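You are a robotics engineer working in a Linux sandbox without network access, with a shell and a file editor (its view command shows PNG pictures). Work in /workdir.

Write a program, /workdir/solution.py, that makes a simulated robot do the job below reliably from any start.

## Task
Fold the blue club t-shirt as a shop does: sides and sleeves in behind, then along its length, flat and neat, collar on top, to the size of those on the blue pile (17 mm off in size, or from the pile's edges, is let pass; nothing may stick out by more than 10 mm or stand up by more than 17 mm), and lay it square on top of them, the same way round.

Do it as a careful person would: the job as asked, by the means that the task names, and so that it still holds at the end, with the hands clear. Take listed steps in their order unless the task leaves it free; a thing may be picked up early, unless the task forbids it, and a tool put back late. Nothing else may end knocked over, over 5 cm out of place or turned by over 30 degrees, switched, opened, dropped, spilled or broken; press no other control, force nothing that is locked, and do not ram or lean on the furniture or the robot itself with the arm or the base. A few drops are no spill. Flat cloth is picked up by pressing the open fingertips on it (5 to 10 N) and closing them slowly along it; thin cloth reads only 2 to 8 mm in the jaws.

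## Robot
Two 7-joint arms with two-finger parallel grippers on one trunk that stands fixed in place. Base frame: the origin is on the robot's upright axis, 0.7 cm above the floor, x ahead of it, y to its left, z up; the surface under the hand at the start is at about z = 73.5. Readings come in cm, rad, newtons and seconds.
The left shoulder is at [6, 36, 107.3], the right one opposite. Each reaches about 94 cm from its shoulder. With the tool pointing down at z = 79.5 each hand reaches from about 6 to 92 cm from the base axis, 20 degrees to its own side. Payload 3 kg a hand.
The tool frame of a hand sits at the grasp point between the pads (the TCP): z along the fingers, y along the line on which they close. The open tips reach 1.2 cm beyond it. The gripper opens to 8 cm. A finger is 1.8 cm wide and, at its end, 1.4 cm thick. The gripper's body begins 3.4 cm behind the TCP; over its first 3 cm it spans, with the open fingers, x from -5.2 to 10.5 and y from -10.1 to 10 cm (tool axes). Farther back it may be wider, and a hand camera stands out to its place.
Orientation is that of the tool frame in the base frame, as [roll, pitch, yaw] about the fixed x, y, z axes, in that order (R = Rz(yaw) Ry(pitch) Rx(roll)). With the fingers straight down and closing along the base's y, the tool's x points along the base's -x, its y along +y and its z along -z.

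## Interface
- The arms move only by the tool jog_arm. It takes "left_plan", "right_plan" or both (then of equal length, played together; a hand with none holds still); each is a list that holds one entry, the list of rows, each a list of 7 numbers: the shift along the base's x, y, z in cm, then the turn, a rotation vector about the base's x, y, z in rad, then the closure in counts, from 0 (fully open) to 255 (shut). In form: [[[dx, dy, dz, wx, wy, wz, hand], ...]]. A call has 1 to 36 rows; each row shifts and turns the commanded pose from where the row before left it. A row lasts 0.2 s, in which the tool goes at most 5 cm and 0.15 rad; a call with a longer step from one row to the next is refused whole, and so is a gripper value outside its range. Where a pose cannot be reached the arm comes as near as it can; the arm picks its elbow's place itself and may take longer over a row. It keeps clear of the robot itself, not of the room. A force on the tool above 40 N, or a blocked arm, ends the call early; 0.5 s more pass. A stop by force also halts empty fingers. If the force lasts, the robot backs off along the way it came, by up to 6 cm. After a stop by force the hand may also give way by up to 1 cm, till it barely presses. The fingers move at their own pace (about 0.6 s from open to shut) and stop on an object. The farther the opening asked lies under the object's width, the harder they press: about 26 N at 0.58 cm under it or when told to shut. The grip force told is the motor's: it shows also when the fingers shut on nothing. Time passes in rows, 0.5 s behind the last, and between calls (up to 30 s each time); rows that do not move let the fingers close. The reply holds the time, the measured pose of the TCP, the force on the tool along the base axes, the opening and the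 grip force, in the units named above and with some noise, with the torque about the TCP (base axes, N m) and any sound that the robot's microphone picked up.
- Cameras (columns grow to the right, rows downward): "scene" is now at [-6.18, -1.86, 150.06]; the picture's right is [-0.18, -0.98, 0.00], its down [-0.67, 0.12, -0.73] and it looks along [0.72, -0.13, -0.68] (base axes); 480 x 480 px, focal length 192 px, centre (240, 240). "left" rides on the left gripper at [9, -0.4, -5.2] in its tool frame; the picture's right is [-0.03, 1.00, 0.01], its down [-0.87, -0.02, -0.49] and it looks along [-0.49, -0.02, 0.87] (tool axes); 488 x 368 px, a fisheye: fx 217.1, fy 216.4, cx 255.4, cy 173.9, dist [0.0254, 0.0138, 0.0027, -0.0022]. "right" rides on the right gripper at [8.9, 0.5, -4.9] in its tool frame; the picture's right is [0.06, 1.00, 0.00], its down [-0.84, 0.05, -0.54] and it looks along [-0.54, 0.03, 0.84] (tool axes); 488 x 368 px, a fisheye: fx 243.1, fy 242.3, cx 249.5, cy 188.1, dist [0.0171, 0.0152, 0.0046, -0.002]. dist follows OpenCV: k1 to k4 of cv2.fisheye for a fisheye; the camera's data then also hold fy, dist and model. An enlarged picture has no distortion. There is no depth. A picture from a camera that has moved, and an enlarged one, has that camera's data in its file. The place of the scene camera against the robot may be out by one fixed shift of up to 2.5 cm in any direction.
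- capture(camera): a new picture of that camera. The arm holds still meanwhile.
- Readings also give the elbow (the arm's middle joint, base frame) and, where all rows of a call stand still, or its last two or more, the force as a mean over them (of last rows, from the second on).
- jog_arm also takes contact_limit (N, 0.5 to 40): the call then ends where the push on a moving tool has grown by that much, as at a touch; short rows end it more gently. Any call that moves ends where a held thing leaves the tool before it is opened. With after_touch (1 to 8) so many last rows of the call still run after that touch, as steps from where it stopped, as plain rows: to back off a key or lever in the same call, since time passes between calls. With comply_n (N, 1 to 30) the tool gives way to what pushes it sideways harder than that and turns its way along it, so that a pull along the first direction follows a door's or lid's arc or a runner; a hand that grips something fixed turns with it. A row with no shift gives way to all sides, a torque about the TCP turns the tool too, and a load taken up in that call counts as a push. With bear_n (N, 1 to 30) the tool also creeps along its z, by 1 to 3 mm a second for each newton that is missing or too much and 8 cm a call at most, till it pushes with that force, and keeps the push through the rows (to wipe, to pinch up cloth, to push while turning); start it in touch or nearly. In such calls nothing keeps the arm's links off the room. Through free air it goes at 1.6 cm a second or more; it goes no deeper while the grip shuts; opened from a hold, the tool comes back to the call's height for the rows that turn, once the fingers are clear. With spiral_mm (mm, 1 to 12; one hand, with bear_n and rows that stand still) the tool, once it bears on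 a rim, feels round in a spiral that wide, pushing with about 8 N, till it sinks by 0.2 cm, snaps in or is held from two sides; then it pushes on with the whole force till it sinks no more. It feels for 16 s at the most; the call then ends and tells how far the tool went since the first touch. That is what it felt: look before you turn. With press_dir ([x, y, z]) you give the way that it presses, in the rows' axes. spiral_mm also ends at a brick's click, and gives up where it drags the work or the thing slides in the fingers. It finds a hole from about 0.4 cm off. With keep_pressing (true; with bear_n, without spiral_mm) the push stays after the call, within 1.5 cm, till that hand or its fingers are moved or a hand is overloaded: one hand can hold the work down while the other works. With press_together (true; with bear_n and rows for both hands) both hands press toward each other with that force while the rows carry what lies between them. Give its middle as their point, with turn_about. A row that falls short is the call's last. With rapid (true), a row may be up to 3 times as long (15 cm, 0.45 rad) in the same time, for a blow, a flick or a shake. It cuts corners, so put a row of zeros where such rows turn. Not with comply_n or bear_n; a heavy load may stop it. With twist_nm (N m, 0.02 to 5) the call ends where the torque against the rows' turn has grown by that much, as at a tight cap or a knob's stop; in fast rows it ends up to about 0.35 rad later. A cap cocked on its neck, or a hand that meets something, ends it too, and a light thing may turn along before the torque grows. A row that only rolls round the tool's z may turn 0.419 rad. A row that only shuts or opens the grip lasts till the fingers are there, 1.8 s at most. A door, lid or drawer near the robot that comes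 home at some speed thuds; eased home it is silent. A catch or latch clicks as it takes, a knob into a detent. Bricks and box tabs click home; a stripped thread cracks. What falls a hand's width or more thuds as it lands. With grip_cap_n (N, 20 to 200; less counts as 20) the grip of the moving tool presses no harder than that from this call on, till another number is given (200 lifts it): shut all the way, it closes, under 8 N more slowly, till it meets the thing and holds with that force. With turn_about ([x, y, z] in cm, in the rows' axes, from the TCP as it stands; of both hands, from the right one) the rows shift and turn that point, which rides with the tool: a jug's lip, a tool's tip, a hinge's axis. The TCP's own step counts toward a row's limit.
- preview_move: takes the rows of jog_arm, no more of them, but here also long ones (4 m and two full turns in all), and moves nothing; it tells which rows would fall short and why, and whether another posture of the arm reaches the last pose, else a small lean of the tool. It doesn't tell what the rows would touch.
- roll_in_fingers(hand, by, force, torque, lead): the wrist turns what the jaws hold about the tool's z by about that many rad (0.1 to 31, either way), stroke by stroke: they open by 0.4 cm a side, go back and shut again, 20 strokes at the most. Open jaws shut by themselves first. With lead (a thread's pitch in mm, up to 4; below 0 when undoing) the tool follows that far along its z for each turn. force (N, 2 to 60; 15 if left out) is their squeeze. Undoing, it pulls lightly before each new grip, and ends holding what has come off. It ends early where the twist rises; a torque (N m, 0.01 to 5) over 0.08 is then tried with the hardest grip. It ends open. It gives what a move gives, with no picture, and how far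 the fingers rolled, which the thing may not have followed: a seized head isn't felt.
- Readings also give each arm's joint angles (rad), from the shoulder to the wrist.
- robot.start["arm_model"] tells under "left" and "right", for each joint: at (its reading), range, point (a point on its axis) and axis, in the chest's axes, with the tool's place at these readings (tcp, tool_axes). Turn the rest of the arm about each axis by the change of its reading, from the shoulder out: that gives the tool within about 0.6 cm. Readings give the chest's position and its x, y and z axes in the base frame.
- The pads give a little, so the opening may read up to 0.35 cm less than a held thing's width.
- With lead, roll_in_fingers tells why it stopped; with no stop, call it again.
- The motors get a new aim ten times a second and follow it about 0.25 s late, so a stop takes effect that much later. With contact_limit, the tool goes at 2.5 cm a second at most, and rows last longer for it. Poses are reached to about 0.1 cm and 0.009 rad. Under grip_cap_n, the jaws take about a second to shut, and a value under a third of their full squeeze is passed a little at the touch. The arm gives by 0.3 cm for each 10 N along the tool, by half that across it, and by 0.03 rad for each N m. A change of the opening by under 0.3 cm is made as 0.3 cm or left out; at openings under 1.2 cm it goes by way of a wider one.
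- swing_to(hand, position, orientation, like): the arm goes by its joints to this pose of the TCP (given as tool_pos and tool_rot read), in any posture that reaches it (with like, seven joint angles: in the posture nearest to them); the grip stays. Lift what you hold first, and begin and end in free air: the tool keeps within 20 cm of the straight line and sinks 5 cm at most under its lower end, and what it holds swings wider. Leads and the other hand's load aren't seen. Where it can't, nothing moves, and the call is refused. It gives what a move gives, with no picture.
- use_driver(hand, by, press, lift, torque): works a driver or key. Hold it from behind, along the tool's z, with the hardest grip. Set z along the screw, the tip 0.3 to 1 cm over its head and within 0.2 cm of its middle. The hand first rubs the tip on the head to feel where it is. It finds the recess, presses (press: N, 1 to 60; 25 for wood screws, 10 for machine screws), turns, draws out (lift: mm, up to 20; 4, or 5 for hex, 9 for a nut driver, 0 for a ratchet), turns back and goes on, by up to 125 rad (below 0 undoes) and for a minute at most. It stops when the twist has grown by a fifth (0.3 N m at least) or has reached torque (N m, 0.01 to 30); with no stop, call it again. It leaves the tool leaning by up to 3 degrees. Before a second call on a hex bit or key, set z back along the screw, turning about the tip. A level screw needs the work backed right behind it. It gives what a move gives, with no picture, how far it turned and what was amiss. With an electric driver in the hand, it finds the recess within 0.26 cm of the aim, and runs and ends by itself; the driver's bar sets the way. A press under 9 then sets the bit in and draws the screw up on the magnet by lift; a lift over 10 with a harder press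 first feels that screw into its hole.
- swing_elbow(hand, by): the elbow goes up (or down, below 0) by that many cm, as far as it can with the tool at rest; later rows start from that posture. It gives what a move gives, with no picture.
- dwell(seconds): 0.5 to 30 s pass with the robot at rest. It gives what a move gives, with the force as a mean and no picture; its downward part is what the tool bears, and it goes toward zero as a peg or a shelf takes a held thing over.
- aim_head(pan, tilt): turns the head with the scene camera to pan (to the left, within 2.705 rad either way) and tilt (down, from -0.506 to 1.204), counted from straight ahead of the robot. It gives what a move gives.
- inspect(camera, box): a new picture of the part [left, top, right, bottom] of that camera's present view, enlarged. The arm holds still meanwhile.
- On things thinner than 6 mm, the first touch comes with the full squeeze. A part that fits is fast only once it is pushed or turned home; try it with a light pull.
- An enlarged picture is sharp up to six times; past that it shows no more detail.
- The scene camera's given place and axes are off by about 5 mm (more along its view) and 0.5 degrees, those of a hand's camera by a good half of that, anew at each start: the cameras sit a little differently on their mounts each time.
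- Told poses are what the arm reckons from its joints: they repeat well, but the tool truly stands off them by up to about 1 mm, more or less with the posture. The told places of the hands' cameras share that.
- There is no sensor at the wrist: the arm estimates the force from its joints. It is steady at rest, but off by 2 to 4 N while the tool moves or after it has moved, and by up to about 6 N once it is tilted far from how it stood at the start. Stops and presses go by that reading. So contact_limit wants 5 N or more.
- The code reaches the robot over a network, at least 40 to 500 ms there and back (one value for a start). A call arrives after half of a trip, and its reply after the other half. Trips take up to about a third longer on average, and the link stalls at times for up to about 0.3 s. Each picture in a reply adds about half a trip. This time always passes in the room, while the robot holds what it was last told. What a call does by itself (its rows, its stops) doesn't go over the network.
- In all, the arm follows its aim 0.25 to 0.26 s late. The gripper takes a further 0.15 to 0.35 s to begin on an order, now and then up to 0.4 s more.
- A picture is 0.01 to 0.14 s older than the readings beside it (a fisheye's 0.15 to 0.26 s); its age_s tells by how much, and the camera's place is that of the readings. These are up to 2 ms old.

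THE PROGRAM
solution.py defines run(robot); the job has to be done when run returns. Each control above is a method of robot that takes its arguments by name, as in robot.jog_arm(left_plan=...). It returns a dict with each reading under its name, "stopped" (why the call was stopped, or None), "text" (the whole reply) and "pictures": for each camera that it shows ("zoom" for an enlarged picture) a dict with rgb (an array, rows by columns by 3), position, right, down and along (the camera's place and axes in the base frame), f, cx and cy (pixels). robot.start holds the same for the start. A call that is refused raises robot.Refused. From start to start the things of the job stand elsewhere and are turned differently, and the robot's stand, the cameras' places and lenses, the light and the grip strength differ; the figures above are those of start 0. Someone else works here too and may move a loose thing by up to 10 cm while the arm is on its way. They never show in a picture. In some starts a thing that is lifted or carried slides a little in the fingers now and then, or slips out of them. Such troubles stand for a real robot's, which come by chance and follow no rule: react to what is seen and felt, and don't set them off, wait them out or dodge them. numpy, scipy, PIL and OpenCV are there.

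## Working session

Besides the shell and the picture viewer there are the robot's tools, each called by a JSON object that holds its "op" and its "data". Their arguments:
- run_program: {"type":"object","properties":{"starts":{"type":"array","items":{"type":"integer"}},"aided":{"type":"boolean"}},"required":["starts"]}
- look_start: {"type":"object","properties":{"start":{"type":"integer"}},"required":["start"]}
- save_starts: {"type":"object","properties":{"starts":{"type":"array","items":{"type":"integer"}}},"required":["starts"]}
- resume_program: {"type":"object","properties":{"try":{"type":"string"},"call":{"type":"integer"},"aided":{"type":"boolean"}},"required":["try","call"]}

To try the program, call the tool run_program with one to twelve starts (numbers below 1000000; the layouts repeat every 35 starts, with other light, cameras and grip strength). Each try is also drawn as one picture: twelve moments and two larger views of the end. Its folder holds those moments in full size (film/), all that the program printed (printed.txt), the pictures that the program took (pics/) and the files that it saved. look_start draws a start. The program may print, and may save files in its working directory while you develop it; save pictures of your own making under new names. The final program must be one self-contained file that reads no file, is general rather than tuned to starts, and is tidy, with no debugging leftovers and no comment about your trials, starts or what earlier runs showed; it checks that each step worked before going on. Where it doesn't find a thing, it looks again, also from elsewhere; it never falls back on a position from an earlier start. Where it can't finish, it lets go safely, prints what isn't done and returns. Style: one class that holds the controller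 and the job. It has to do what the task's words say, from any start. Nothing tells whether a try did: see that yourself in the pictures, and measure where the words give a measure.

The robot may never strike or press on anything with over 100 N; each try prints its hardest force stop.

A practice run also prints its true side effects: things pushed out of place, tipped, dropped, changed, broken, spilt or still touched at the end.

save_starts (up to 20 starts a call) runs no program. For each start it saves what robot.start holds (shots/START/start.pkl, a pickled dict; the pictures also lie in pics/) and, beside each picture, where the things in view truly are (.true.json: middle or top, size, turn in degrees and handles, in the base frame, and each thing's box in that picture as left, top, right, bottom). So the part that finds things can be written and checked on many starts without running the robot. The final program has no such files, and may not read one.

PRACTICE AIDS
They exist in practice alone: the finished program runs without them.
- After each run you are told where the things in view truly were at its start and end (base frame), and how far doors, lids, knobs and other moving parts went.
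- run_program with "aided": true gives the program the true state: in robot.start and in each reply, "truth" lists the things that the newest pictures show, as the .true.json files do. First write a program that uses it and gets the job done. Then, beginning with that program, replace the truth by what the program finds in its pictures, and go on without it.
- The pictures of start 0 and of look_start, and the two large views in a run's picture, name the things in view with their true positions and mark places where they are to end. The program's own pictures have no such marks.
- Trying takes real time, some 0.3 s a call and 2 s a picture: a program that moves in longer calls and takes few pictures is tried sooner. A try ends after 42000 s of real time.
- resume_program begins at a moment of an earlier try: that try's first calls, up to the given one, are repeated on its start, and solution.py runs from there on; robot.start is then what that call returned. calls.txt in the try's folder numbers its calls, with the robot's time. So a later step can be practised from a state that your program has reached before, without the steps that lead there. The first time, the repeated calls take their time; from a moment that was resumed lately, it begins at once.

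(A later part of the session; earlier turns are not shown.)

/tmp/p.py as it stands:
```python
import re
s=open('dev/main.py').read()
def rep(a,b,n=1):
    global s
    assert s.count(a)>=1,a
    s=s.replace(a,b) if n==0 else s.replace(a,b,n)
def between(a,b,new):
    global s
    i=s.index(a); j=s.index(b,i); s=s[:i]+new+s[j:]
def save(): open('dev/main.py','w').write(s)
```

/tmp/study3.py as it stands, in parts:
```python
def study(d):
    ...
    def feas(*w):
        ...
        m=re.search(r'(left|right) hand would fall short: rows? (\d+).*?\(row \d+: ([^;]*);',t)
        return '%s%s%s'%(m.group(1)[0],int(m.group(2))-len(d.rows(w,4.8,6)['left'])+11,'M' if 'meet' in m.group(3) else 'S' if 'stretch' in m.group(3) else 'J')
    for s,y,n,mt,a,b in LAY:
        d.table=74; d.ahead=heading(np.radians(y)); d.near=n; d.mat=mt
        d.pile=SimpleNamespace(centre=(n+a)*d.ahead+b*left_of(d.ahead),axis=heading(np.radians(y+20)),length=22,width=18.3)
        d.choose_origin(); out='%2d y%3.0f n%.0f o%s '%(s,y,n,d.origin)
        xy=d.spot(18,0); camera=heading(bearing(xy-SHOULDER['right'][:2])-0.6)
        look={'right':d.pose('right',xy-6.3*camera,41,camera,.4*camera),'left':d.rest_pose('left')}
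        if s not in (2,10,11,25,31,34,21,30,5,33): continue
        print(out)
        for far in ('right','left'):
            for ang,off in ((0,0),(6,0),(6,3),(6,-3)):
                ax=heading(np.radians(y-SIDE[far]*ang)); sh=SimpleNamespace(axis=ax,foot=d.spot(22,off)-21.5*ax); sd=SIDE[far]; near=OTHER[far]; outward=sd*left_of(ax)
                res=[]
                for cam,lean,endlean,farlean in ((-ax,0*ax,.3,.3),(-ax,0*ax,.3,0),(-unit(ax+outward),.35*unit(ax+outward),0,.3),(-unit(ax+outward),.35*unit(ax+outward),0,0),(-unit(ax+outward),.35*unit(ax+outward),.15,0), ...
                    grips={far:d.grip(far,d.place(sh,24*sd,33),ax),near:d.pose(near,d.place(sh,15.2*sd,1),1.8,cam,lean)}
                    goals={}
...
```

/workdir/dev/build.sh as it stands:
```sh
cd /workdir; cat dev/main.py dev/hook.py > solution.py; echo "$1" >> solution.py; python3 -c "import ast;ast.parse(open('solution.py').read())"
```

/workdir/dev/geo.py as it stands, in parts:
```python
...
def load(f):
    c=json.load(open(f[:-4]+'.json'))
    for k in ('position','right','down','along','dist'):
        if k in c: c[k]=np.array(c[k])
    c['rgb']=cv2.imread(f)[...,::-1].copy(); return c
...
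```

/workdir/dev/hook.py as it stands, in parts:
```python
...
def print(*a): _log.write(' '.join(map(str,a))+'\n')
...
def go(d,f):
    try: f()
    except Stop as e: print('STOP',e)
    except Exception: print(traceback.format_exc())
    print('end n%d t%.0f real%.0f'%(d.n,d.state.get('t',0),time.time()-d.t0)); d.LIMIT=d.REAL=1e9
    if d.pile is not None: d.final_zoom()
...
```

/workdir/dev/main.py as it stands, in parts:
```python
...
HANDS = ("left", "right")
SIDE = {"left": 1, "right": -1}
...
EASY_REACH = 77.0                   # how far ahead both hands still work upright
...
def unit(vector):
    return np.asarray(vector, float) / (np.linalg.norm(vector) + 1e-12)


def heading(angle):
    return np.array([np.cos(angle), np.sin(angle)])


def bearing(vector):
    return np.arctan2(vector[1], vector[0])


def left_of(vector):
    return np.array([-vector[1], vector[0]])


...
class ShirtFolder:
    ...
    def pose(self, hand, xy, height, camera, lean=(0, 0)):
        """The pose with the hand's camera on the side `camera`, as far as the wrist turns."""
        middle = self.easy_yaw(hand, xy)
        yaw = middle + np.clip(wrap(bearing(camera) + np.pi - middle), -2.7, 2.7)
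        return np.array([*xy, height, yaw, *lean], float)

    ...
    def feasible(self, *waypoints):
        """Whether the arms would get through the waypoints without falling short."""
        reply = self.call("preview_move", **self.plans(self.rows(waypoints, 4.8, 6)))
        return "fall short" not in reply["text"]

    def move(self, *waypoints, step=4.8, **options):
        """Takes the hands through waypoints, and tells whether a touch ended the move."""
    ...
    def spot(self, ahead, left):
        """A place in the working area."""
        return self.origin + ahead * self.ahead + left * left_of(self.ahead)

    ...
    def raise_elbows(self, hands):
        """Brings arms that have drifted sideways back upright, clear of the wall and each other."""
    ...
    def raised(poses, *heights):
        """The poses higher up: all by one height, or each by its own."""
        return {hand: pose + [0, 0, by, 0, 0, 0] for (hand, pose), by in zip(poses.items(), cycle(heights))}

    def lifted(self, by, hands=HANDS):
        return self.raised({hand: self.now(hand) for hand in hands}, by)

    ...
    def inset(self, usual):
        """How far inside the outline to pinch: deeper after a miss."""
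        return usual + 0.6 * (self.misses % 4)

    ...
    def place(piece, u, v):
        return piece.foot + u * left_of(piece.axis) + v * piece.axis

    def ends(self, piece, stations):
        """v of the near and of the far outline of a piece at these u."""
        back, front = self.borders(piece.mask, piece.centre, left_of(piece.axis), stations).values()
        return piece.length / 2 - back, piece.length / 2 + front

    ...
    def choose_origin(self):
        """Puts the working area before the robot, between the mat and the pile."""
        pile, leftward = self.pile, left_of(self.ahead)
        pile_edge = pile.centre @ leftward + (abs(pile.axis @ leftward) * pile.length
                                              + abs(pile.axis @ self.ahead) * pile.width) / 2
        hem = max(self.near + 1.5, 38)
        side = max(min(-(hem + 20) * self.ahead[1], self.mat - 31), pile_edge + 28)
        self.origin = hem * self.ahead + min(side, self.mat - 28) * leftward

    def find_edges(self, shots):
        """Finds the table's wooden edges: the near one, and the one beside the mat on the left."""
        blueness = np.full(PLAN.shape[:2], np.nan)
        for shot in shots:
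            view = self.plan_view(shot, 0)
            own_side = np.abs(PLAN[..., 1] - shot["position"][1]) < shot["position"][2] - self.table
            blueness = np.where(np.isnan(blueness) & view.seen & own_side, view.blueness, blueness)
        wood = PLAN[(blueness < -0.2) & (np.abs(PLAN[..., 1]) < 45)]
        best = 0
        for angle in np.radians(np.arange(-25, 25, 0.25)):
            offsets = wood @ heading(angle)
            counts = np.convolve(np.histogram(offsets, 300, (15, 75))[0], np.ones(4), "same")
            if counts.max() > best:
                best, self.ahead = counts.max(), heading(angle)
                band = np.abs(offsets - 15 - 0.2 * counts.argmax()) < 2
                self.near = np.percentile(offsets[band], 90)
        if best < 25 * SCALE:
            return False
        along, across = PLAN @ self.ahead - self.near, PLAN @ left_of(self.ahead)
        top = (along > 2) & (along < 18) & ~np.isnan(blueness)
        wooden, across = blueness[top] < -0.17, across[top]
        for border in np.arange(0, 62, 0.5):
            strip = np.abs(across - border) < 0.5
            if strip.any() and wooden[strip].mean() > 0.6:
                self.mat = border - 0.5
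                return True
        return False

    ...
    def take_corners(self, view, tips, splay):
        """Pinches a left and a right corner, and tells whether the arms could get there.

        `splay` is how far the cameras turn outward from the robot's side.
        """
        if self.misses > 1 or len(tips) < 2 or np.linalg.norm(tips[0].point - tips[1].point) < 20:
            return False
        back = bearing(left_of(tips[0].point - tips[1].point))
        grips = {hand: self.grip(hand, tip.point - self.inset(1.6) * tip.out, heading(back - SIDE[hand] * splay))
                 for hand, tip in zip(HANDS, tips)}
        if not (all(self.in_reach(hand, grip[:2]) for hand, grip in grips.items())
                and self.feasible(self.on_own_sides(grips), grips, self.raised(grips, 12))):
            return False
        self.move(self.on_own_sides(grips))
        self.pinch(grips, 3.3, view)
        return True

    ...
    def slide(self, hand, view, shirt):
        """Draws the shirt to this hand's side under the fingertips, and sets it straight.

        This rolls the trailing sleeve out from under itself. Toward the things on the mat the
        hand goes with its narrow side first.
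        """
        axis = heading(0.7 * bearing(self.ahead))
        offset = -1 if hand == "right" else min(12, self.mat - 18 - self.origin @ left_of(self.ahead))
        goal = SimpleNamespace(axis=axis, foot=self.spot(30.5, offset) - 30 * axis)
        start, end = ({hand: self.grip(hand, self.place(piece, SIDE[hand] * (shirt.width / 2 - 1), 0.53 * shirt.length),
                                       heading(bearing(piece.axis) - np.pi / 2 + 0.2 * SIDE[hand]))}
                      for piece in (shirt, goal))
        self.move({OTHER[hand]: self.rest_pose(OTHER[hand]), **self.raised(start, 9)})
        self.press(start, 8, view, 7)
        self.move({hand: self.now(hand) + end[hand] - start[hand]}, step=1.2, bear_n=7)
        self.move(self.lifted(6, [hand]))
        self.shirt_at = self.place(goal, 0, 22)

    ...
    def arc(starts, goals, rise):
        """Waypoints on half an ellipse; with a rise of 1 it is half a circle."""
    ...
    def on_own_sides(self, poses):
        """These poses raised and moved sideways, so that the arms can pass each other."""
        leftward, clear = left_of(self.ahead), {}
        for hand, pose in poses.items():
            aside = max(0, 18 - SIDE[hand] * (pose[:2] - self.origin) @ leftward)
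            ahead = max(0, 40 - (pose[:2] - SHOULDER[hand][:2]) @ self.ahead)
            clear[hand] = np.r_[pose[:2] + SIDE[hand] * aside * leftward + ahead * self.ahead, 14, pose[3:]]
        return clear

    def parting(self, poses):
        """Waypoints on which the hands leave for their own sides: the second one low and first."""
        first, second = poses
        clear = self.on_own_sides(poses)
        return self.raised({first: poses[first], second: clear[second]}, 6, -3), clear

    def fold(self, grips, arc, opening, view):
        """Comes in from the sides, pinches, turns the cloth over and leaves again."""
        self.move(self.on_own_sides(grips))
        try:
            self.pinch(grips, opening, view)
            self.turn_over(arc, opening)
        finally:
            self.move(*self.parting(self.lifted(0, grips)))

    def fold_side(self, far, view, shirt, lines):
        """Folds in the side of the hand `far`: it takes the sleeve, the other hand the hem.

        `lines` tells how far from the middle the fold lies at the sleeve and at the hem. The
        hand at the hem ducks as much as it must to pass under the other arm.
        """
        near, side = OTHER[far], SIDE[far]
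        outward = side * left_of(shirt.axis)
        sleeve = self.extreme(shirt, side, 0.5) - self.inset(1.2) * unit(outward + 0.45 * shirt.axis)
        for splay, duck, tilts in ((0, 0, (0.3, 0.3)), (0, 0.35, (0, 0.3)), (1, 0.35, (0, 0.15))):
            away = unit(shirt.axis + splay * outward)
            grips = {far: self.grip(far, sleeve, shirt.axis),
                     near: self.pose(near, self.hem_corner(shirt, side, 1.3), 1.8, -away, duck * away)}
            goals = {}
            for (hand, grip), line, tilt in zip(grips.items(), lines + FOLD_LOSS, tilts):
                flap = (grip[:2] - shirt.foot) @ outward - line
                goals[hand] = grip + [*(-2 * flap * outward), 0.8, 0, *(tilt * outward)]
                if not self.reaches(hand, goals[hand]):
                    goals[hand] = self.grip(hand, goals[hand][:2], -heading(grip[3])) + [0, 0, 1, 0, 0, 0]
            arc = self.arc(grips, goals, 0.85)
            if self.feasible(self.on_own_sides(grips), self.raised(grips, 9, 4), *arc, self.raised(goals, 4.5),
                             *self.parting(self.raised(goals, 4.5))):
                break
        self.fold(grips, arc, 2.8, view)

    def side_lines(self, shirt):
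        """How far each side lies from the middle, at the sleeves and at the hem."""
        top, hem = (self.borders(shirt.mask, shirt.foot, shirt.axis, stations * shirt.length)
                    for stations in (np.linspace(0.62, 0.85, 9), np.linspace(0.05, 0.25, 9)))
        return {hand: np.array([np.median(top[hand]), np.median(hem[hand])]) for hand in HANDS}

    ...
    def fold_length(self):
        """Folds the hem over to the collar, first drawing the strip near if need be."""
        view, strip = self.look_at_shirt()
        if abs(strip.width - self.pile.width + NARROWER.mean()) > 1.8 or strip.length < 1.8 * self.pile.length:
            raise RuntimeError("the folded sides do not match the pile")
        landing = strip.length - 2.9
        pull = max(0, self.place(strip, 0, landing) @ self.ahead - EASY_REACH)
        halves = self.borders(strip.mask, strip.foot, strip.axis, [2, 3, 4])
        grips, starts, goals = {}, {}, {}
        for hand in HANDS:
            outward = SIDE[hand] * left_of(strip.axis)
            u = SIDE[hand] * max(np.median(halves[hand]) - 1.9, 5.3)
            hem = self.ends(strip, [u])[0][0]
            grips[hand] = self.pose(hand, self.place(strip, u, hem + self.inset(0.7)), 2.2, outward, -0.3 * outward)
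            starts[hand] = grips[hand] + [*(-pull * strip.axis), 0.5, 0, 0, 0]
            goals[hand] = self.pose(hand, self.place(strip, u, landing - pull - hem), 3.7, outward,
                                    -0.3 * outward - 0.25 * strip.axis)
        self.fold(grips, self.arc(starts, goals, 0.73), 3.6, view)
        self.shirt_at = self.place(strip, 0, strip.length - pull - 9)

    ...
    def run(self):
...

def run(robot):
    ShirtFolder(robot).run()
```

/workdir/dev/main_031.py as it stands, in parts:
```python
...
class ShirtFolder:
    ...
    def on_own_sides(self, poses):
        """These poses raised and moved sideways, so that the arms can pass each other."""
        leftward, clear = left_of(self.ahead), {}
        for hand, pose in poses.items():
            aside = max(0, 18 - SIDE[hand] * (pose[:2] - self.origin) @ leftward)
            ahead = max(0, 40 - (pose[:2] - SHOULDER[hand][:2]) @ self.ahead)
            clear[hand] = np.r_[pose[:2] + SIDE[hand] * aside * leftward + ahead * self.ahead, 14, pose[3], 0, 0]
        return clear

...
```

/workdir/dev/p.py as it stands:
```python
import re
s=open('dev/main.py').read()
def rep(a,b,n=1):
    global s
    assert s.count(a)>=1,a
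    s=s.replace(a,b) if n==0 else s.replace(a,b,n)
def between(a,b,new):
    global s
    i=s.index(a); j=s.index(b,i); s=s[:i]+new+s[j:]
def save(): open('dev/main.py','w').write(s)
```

View /workdir/runs/036_start18/film/09_287s.png

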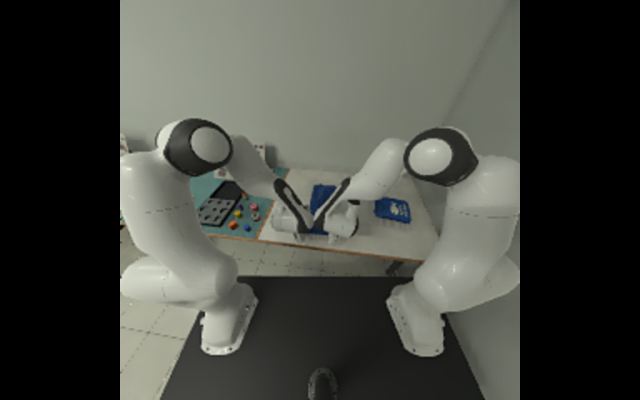

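```bash
cd /workdir
python3 - <<'E'
s=open('/tmp/study3.py').read()
i=s.index("        if s not in ("); j=s.index('def run(robot)')
s=s[:i]+'''        if s not in (2,11,17,18,5,32): continue
        print(out)
        ax=heading(np.radians(.7*y)); strip=SimpleNamespace(axis=ax,foot=d.spot(30.5,-1)-30*ax)
        for half in (5.3,6.5,7.3):
            res=[]
            for tilt,back in ((0,0),(.1,0),(.15,0),(.2,0),(.25,0),(.3,0),(.36,0),(.2,.2),(.3,.2)):
                landing=40; pull=max(0,d.place(strip,0,landing)@d.ahead-EASY_REACH); grips,starts,goals={},{},{}
                for hand in HANDS:
                    outward=SIDE[hand]*left_of(ax); u=SIDE[hand]*half
                    grips[hand]=d.pose(hand,d.place(strip,u,.7),2.2,outward,-tilt*outward-back*ax)
                    starts[hand]=grips[hand]+[*(-pull*ax),.5,0,0,0]
                    goals[hand]=d.pose(hand,d.place(strip,u,landing-pull),3.7,outward,-tilt*outward-.25*ax)
                res.append(feas(look,d.on_own_sides(grips),d.raised(grips,9,4),grips,*d.arc(starts,goals,.73),d.raised(goals,4.5),*d.parting(d.raised(goals,4.5))))
            print('   ',half,*['%-5s'%r for r in res])
'''+s[j:]
open('/tmp/study4.py','w').write(s)
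E
cat dev/main.py dev/hook.py dev/lay.py /tmp/study4.py > solution.py
cat > dev/fk.py <<'E'
import pickle,numpy as np
from scipy.spatial.transform import Rotation as R
st=pickle.load(open('/workdir/shots/0/start.pkl','rb'))
def fk(h,q):
    m=st['arm_model'][h]; P=np.array(m['point']+[m['tcp']],float); A=np.array(m['axis'],float)
    for i in range(7):
        r=R.from_rotvec(A[i]*(q[i]-m['at'][i])); P[i+1:]=P[i]+r.apply(P[i+1:]-P[i])
        if i<6: A[i+1:]=r.apply(A[i+1:])
    return P+st['chest position'],A
if __name__=='__main__':
    np.set_printoptions(precision=1,suppress=True)
    for l,r in (([0,.5,.6,2.6,.3,0,-1.5],[.3,.5,.6,2.5,.9,-.1,-1.7]),([-.2,.5,.7,2.7,.5,-.1,-1.6],[.4,.5,.4,2.5,.7,0,-1.4]),([-.2,.4,.8,2.7,1,0,-2.1],[.5,.5,.4,2.4,0,0,-.8]),([.1,.5,.6,2.6,.1,-.1,-1.2],[.2,.5,.5,2.6,.1,-.2,-1])):
        for h,q in(('left',l),('right',r)):
            P,A=fk(h,q); print(h,'wrist',P[5]-P[7],'ax6',A[5],'j7',P[6]-P[7],'tcp',P[7])
E
python3 dev/fk.py
```

```text
left wrist [-7.8  7.9 19.5] ax6 [ 0.2  0.9 -0.3] j7 [0.4 2.9 9.6] tcp [40.7  8.2 76.5]
right wrist [-9.7 -5.8 19.4] ax6 [0.1 0.9 0.3] j7 [-0.5 -3.3  9.4] tcp [38.2 -0.8 78. ]
left wrist [-9.   5.3 19.9] ax6 [-0.1  1.  -0.3] j7 [-0.1  2.9  9.6] tcp [40.4 14.7 76. ]
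right wrist [-8.8 -5.6 19.9] ax6 [-0.   1.   0.3] j7 [-0.  -2.5  9.7] tcp [39.8 -3.9 75.7]
left wrist [-7.5  2.8 21. ] ax6 [-0.4  0.8 -0.3] j7 [0.2 3.2 9.5] tcp [38.5 14.7 78. ]
right wrist [ -6.8 -12.8  17.2] ax6 [-0.7  0.6  0.2] j7 [-0.4 -3.2  9.5] tcp [37.6  8.2 80.1]
left wrist [-8.1 10.9 17.9] ax6 [ 0.5  0.8 -0.3] j7 [-0.2  3.3  9.4] tcp [38.8  2.7 78.1]
right wrist [ -9.8 -10.8  17.1] ax6 [-0.5  0.8  0.2] j7 [-1.1 -3.3  9.4] tcp [40.4 -3.  78. ]
```

{"op": "run_program", "data": {"starts": [5], "aided": true}}

```text
start 5: the program ran to its end; ended at 15 s after 162 calls; force stops 0; side effects: none; picture: runs/037_start5/film.png
truly, at the start (base frame, cm): blue club t-shirt middle [68.2, 0.5, 77.0], its own corners (two of the hem, then the upper outer ends) [[69.6, -0.8, 74.5], [68.8, 5.8, 74.5], [68.2, 10.0, 74.9], [71.3, -8.8, 74.5]], the middle of its top edge [72.8, 11.1, 74.5], 24% lying open; folded club t-shirt middle [68.6, -34.6, 77.4]; folded club t-shirt middle [67.9, -34.9, 75.4]; blue washer tub middle [58.9, 45.2, 76.4], turned -71.0 degrees; red spare spool middle [64.5, 48.3, 76.3], turned -97.0 degrees; pink leader spool middle [73.0, 45.7, 76.3], turned -104.0 degrees
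truly, at the end (base frame, cm): blue club t-shirt middle [68.2, 0.5, 77.0], its own corners (two of the hem, then the upper outer ends) [[69.6, -0.8, 74.5], [68.8, 5.8, 74.5], [68.2, 10.0, 74.9], [71.3, -8.8, 74.5]], the middle of its top edge [72.8, 11.1, 74.5], 24% lying open; folded club t-shirt middle [68.6, -34.6, 77.4]; folded club t-shirt middle [67.9, -34.9, 75.4]; blue washer tub middle [58.9, 45.2, 76.4], turned -71.0 degrees; red spare spool middle [64.5, 48.3, 76.3], turned -97.0 degrees; pink leader spool middle [73.0, 45.7, 76.3], turned -104.0 degrees
```

```bash
cd /workdir && cat $(ls -d runs/* | tail -1)/log.txt | cut -c1-220
```

```text
 2 y 12 n47 o[50.1 -3.8] 
    5.3 l5M   l7J   .     .     .     .     .     .     .    
    6.5 l6M   .     .     .     .     .     .     .     .    
    7.3 l7J   .     .     .     .     .     .     .     .    
 5 y -4 n47 o[48.8  7. ] 
    5.3 l6M   l7J   .     .     .     .     .     .     .    
    6.5 l6M   .     .     .     .     .     .     .     .    
    7.3 l7J   .     .     .     .     .     .     .     .    
11 y  4 n31 o[38.5 -5.3] 
    5.3 l6J   l6J   l6M   .     .     .     .     .     .    
    6.5 l6J   .     .     .     .     .     .     .     .    
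    7.3 l6J   .     .     .     .     .     .     .     .    
17 y 14 n34 o[35.4 15.2] 
    5.3 .     .     l-1J  r5M   .     .     .     .     .    
    6.5 .     .     r5M   .     .     .     .     .     .    
    7.3 .     .     .     .     .     .     .     .     .    
18 y -8 n31 o[38.8  2.7] 
    5.3 l6J   l6J   l6M   .     .     .     .     .     .    
    6.5 l6J   l6M   .     .     .     .     .     .     .    
    7.3 l6J   .     .     .     .     .     .     .     .    
32 y  2 n25 o[37.5 13.7] 
    5.3 .     .     .     .     .     .     .     .     .    
    6.5 .     .     .     .     .     .     .     .     .    
    7.3 .     .     .     .     .     .     .     .     .    
```

```bash
cd /workdir && python3 - <<'E'
exec(open('dev/p.py').read())
rep('ahead * self.ahead, 14, pose[3:]]','ahead * self.ahead, 14, pose[3], 0, 0]')
save()
s=open('/tmp/study3.py').read()
i=s.index("        if s not in ("); j=s.index('def run(robot)')
s=s[:i]+'''        if s not in (2,11,17,18,23): continue
        print(out)
        ax=heading(np.radians(.7*y)); strip=SimpleNamespace(axis=ax,foot=d.spot(30.5,-1)-30*ax); half=6.2; d.table=75
        for tilt,fw in ((.3,0),(0,0),(.05,.12),(.15,.15),(.25,.15),(.3,.2),(.36,.15)):
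            landing=40; pull=max(0,d.place(strip,0,landing)@d.ahead-EASY_REACH); grips,starts,goals={},{},{}
            for hand in HANDS:
                outward=SIDE[hand]*left_of(ax); u=SIDE[hand]*half
                grips[hand]=d.pose(hand,d.place(strip,u,.7),1.8,outward,-tilt*outward+fw*ax)
                starts[hand]=grips[hand]+[*(-pull*ax),.9,0,0,0]
                goals[hand]=d.pose(hand,d.place(strip,u,landing-pull),3.7,outward,-.3*outward-.25*ax)
            res=[]
            try:
                d.move(look); d.raise_elbows(HANDS); d.move(d.on_own_sides(grips))
                for w in (d.raised(grips,9,4),grips,*d.arc(starts,goals,.73)[:5]):
                    d.move(w); res.append(gap(d))
                    if w is grips: q=[np.array(d.state[h+'_joint angles'])[4:6] for h in HANDS]
                    if res[-1]<-1.5: break
            except RuntimeError as e: print(e)
            print('   ',tilt,fw,np.array(res),*q)
            d.move(d.on_own_sides(d.lifted(0)))
def fk(d,h):
    m=d.state['arm_model'][h]; q=d.state[h+'_joint angles']; P=np.array(m['point']+[m['tcp']],float); A=np.array(m['axis'],float)
    for i in range(7):
        r=Rotation.from_rotvec(A[i]*(q[i]-m['at'][i])); P[i+1:]=P[i]+r.apply(P[i+1:]-P[i])
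        if i<6: A[i+1:]=r.apply(A[i+1:])
    return P,A
def gap(d):
    S=[]
    for h in HANDS:
        P,A=fk(d,h); up=unit(P[3]-P[5]); S.append([P[5]-8*SIDE[h]*A[5]+t*up for t in(0,5,10)]+[P[5],P[7]+unit(P[6]-P[7])*20.7])
    return min(np.linalg.norm(a-b) for a in S[0] for b in S[1])-8
'''+s[j:]
open('/tmp/study5.py','w').write(s)
E
cat dev/main.py dev/hook.py dev/lay.py /tmp/study5.py > solution.py
```

```text
(no output)
```

{"op": "run_program", "data": {"starts": [5], "aided": true}}

```text
start 5: the program ran to its end; ended at 585 s after 336 calls; force stops 1, the hardest at 40 N; side effects: none; picture: runs/038_start5/film.png
truly, at the start (base frame, cm): blue club t-shirt middle [68.2, 0.5, 77.0], its own corners (two of the hem, then the upper outer ends) [[69.6, -0.8, 74.5], [68.8, 5.8, 74.5], [68.2, 10.0, 74.9], [71.3, -8.8, 74.5]], the middle of its top edge [72.8, 11.1, 74.5], 24% lying open; folded club t-shirt middle [68.6, -34.6, 77.4]; folded club t-shirt middle [67.9, -34.9, 75.4]; blue washer tub middle [58.9, 45.2, 76.4], turned -71.0 degrees; red spare spool middle [64.5, 48.3, 76.3], turned -97.0 degrees; pink leader spool middle [73.0, 45.7, 76.3], turned -104.0 degrees
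truly, at the end (base frame, cm): blue club t-shirt middle [68.2, 0.5, 77.0], its own corners (two of the hem, then the upper outer ends) [[69.6, -0.8, 74.5], [68.8, 5.8, 74.5], [68.2, 10.0, 74.9], [71.3, -8.8, 74.5]], the middle of its top edge [72.8, 11.1, 74.5], 24% lying open; blue washer tub middle [58.9, 45.2, 76.4], turned -71.0 degrees; red spare spool middle [64.5, 48.3, 76.3], turned -97.0 degrees; folded club t-shirt middle [68.6, -34.6, 77.4]; pink leader spool middle [73.0, 45.7, 76.3], turned -104.0 degrees; folded club t-shirt middle [67.9, -34.9, 75.4]; orange bearing carton middle [61.7, 56.4, 76.5], turned -113.0 degrees; purple wax stick middle [70.9, 57.0, 77.2], turned -111.0 degrees; green cleaner bottle middle [82.6, 54.1, 79.0], turned -127.0 degrees; yellow grease jar middle [65.9, 61.0, 76.4], turned -73.0 degrees; amber oil dropper middle [78.5, 60.2, 78.6], turned -134.0 degrees; white swab tube middle [89.2, 55.4, 78.0], turned -80.0 degrees
```

```bash
cd /workdir && grep -v "swing\|elbow" $(ls -d runs/* | tail -1)/log.txt | cut -c1-160
```

```text
 2 y 12 n47 o[50.1 -3.8] 
    0.3 0 [5.2 3.7 4.5 4.6 5.1 6.1 6.5] [0.4 0.1] [0.4 0.3]
    0 0 [5.  4.5 4.6 4.9 3.6 2.8 3.2] [-0.2  0.4] [-0.3  0.4]
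    0.05 0.12 [7.5 6.6 6.5 6.9 6.  4.1 3.7] [-0.3  0.2] [-0.3  0.2]
    0.15 0.15 [ 8.5  9.  10.8 10.5  7.1  5.5  5.1] [-0.2  0.1] [-0.1  0.1]
    0.25 0.15 [ 9.1  8.9 11.5 11.1  9.   7.9  8.1] [ 0. -0.] [-0.1  0. ]
      > 54 jog_arm stopped in row 2 (right hand): the force on the tool passed its limit at 40 N (the readings are from after the stop); the commande
the arm was stopped: stopped in row 2 (right hand): the force on the tool passed its limit at 40 N (the readings are from after the stop); the commanded pose is
    0.3 0.2 [13.3] [ 0. -0.] [-0.1  0. ]
    0.36 0.15 [11.   9.7 11.8 12.8 12.  11.3 10.9] [ 0.4 -0.2] [-0.3 -0. ]
11 y  4 n31 o[38.5 -5.3] 
    0.3 0 [4.6 4.5 4.8 4.6 5.  5.6 6.2] [ 0.4 -0. ] [1.1 0.1]
    0 0 [5.2 4.3 4.7 4.8 4.  2.9 3.6] [-0.3  0.3] [-0.3  0.2]
    0.05 0.12 [7.3 6.6 6.5 6.8 7.1 5.3 5.2] [-0.7  0.2] [-0.6 -0. ]
    0.15 0.15 [11.1 10.5 10.8 10.7  9.1  7.7  8.3] [-0.8 -0. ] [-0.2 -0.2]
    0.25 0.15 [14.2 13.1 13.4 14.2 12.6 11.5 11.8] [-0.5 -0.2] [ 0.1 -0.3]
    0.3 0.2 [17.  15.9 16.1 16.6 16.7 16.4 15.1] [-0.9 -0.4] [-0.  -0.4]
    0.36 0.15 [ 8.4 11.  11.2  8.1 10.4 12.1 11.6] [-0.5 -0.3] [2.1 0.1]
17 y 14 n34 o[35.4 15.2] 
    0.3 0 [8.8 7.9 7.6 6.3 6.3 6.3 7.2] [1.9 0. ] [0.  0.1]
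    0 0 [3.4 4.3 4.6 4.7 3.2 2.8 3.4] [-1.1  0.1] [-0.4  0.5]
      > 161 jog_arm left hand : row 1 (row 1: joint 4 at its end (1 is at the shoulder); short by 1.1 cm and 0.0 rad)
a pose was out of reach
    0.05 0.12 [7.] [-1.1  0.1] [-0.4  0.5]
      > 166 jog_arm left hand : row 1 (row 1: the arm would meet the other arm; short by 2.4 cm and 0.0 rad)
a pose was out of reach
    0.15 0.15 [5.7] [-1.1  0.1] [-0.4  0.5]
    0.25 0.15 [6.  6.4 6.3 3.6 7.3 7.5 7.6] [2.4 0.1] [-0.5  0. ]
    0.3 0.2 [8.  8.5 8.9 7.1 7.6 9.8 9. ] [2.5 0.2] [-0.7 -0.1]
    0.36 0.15 [10.2 11.  11.   9.2  9.8 11.4 10.3] [2.3 0.3] [-0.7 -0.1]
18 y -8 n31 o[38.8  2.7] 
    0.3 0 [11.6  6.9  6.5  9.1 11.1 11.1 10.4] [1.2 0.2] [-0.6 -0.1]
    0 0 [5.4 4.1 4.5 4.  2.8 2.9 3. ] [0.1 0.2] [-0.1  0.2]
    0.05 0.12 [7.4 6.4 6.4 6.9 7.3 4.9 4.7] [-0.8  0.1] [-0.4  0. ]
    0.15 0.15 [11.2 10.8 10.6 10.7  9.1  7.3  7. ] [-0.7 -0.1] [-0.3 -0.1]
    0.25 0.15 [12.5 12.1 12.5 13.1  9.7  8.8  9.4] [-0.  -0.2] [ 0.  -0.2]
    0.3 0.2 [14.4 13.3 13.6 14.2 13.3 12.2 12. ] [ 0.3 -0.3] [-0.3 -0.4]
      > 264 jog_arm stopped in row 1 (left hand): the arm was blocked (arm near the other arm); the commanded pose is now the measured one
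the arm was stopped: stopped in row 1 (left hand): the arm was blocked (arm near the other arm); the commanded pose is now the measured one
    0.36 0.15 [2.5 2.8 2.8] [ 0.6 -0.3] [2.  0.4]
23 y -6 n29 o[39.  8.] 
    0.3 0 [5.2 3.9 4.3 3.7 4.8 5.3 5.7] [1.1 0.1] [ 0.5 -0. ]
    0 0 [5.5 4.3 4.4 4.6 3.4 2.5 3.1] [-0.2  0.2] [-0.2  0.3]
    0.05 0.12 [7.3 6.5 6.5 6.9 6.3 4.5 4.8] [-0.6 -0. ] [-0.5  0.1]
    0.15 0.15 [10.3 10.5 10.7 10.7  8.2  6.8  7.2] [-0.2 -0.2] [-0.5 -0. ]
    0.25 0.15 [8.7 8.  8.2 8.6 9.  8.  8.4] [ 0.6 -0.3] [-0.4 -0.2]
    0.3 0.2 [ 7.8  8.7  8.5  5.5  9.1 10.7 10.2] [2.2 0. ] [-0.6 -0.3]
    0.36 0.15 [10.4 11.1 11.4  8.  10.2 11.8 12.2] [2.  0.1] [-0.7 -0.3]
```

```bash
cd /workdir && python3 - <<'E'
exec(open('dev/p.py').read())
between('    def fold(self','        self.move(self.on_own_sides(grips))\n        try:','''    def fold(self, ways, opening, view):
        """Makes a fold in the first of the ways, each its grips and arc, that the arms can go."""
        for grips, arc in ways:
            above = self.raised(arc[-1], 4.5)
            if self.feasible(self.on_own_sides(grips), self.raised(grips, 9, 4), grips, *arc,
                             above, *self.parting(above)):
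                break
''')
rep('''            for hand in HANDS:
                change = goals[hand] - starts[hand]''','''            for hand in starts:
                change = goals[hand] - starts[hand]''')
between('            arc = self.arc(grips, goals, 0.85)','    def side_lines','''            ways.append((grips, self.arc(grips, goals, 0.85)))
        self.fold(ways, 2.8, view)

''')
rep('        for splay, duck, tilts in','        ways = []\n        for splay, duck, tilts in')
between('        grips, starts, goals = {}, {}, {}','        self.shirt_at = self.place(strip, 0','''        ways = []
        for inward, forward in ((0.15, 0.13), (0, 0), (0.3, 0)):
            grips, starts, goals = {}, {}, {}
            for hand in HANDS:
                outward = SIDE[hand] * left_of(strip.axis)
                u = SIDE[hand] * max(np.median(halves[hand]) - 1.8, 6)
                hem = self.ends(strip, [u])[0][0]
                grips[hand] = self.pose(hand, self.place(strip, u, hem + self.inset(0.7)), 2.2, outward,
                                        forward * strip.axis - inward * outward)
                starts[hand] = grips[hand] + [*(-pull * strip.axis), 0.5, 0, 0, 0]
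                goals[hand] = self.pose(hand, self.place(strip, u, landing - pull - hem), 3.7, outward,
                                        -0.3 * outward - 0.25 * strip.axis)
            ways.append((grips, self.arc(starts, goals, 0.73)))
        self.fold(ways, 3.6, view)
''')
rep('''"""Folds the hem over to the collar, first drawing the strip near if need be."""''','''"""Folds the hem over to the collar, first drawing the strip near if need be.

        The hands lean apart, so that the forearms have room.
        """''')
rep('axis = heading(0.7 * bearing(self.ahead))','axis = unit(0.7 * self.ahead + 0.3 * unit(self.spot(22, 0)))')
between('        hem = max(self.near + 1.5, 38)','    def find_edges','''        before_robot = -max(self.near + 21, 58) * self.ahead[1]
        side = min(max(min(before_robot, self.mat - 31), pile_edge + 28), self.mat - 28)
        hem = max(self.near + 1.5, (38.5 - side * leftward[0]) / self.ahead[0])
        self.origin = hem * self.ahead + side * leftward

''')
save()
E
sh dev/build.sh "Dev.REAL=2700"; cat dev/brief.py
```

```text
# compact one-paragraph logs of the last (or given) batch
import sys,glob,re
n=sys.argv[1] if len(sys.argv)>1 else sorted(glob.glob('runs/*'))[-1][5:8]
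ab=dict(survey='',pick='P',draw_out='D',lay_hanging_side_out='Ly',lay_by_hem='HEM',lay_by_shoulders='SH',unroll_sleeve='u',fold_side='FS',fold_length='FL',carry_to_pile='C',touch_stack='',pat_flat='pat',square_up='SQ',let_go='go')
for r in sorted(glob.glob('runs/%s_*'%n),key=lambda r:int(r.split('start')[1])):
    o=[]
    for l in open(r+'/log.txt'):
        w=l.split()
        if not w: continue
        if w[0] in ab: o.append(ab[w[0]]+(w[-1][:3] if w[0]=='pat_flat' else ''))
        elif w[0]=='look':
            L=float(re.search(r' L(\S+)',l)[1]); W=float(re.search(r' W(\S+)',l)[1]); m=re.search(r'flat/sl (\d) 0(\S{3})\S* 0(\S{3})',l)
            if L>33 and W>27 and m: o.append('(%s %s%s)'%m.groups())
        elif w[0]=='pinch' and o and o[-1]=='C': o.append(w[-3])
        elif w[0]=='stack': o.append('{'+re.sub(r' emb \[.*?\]','',' '.join(w[3:]))+'}')
        elif w[0]=='swing': o.append('sw'+w[2][0])
        elif w[0]=='>' and 'changed by as much' not in l: o.append('>%s:%s'%(w[1],' '.join(w[3:])[:130]))
        elif w[0]=='!': o.append('!wall'+w[4])
        elif w[0] in('Spreading','Trying','Not','The','STOP') or 'Error' in w[0]: o.append('<'+l.strip().split(': ')[-1]+'>')
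        elif w[0] in('end','NARROWER'): o.append(' '.join(w[1:]))
    print(r.split('start')[1]+':',' '.join(x for x in o if x))
```

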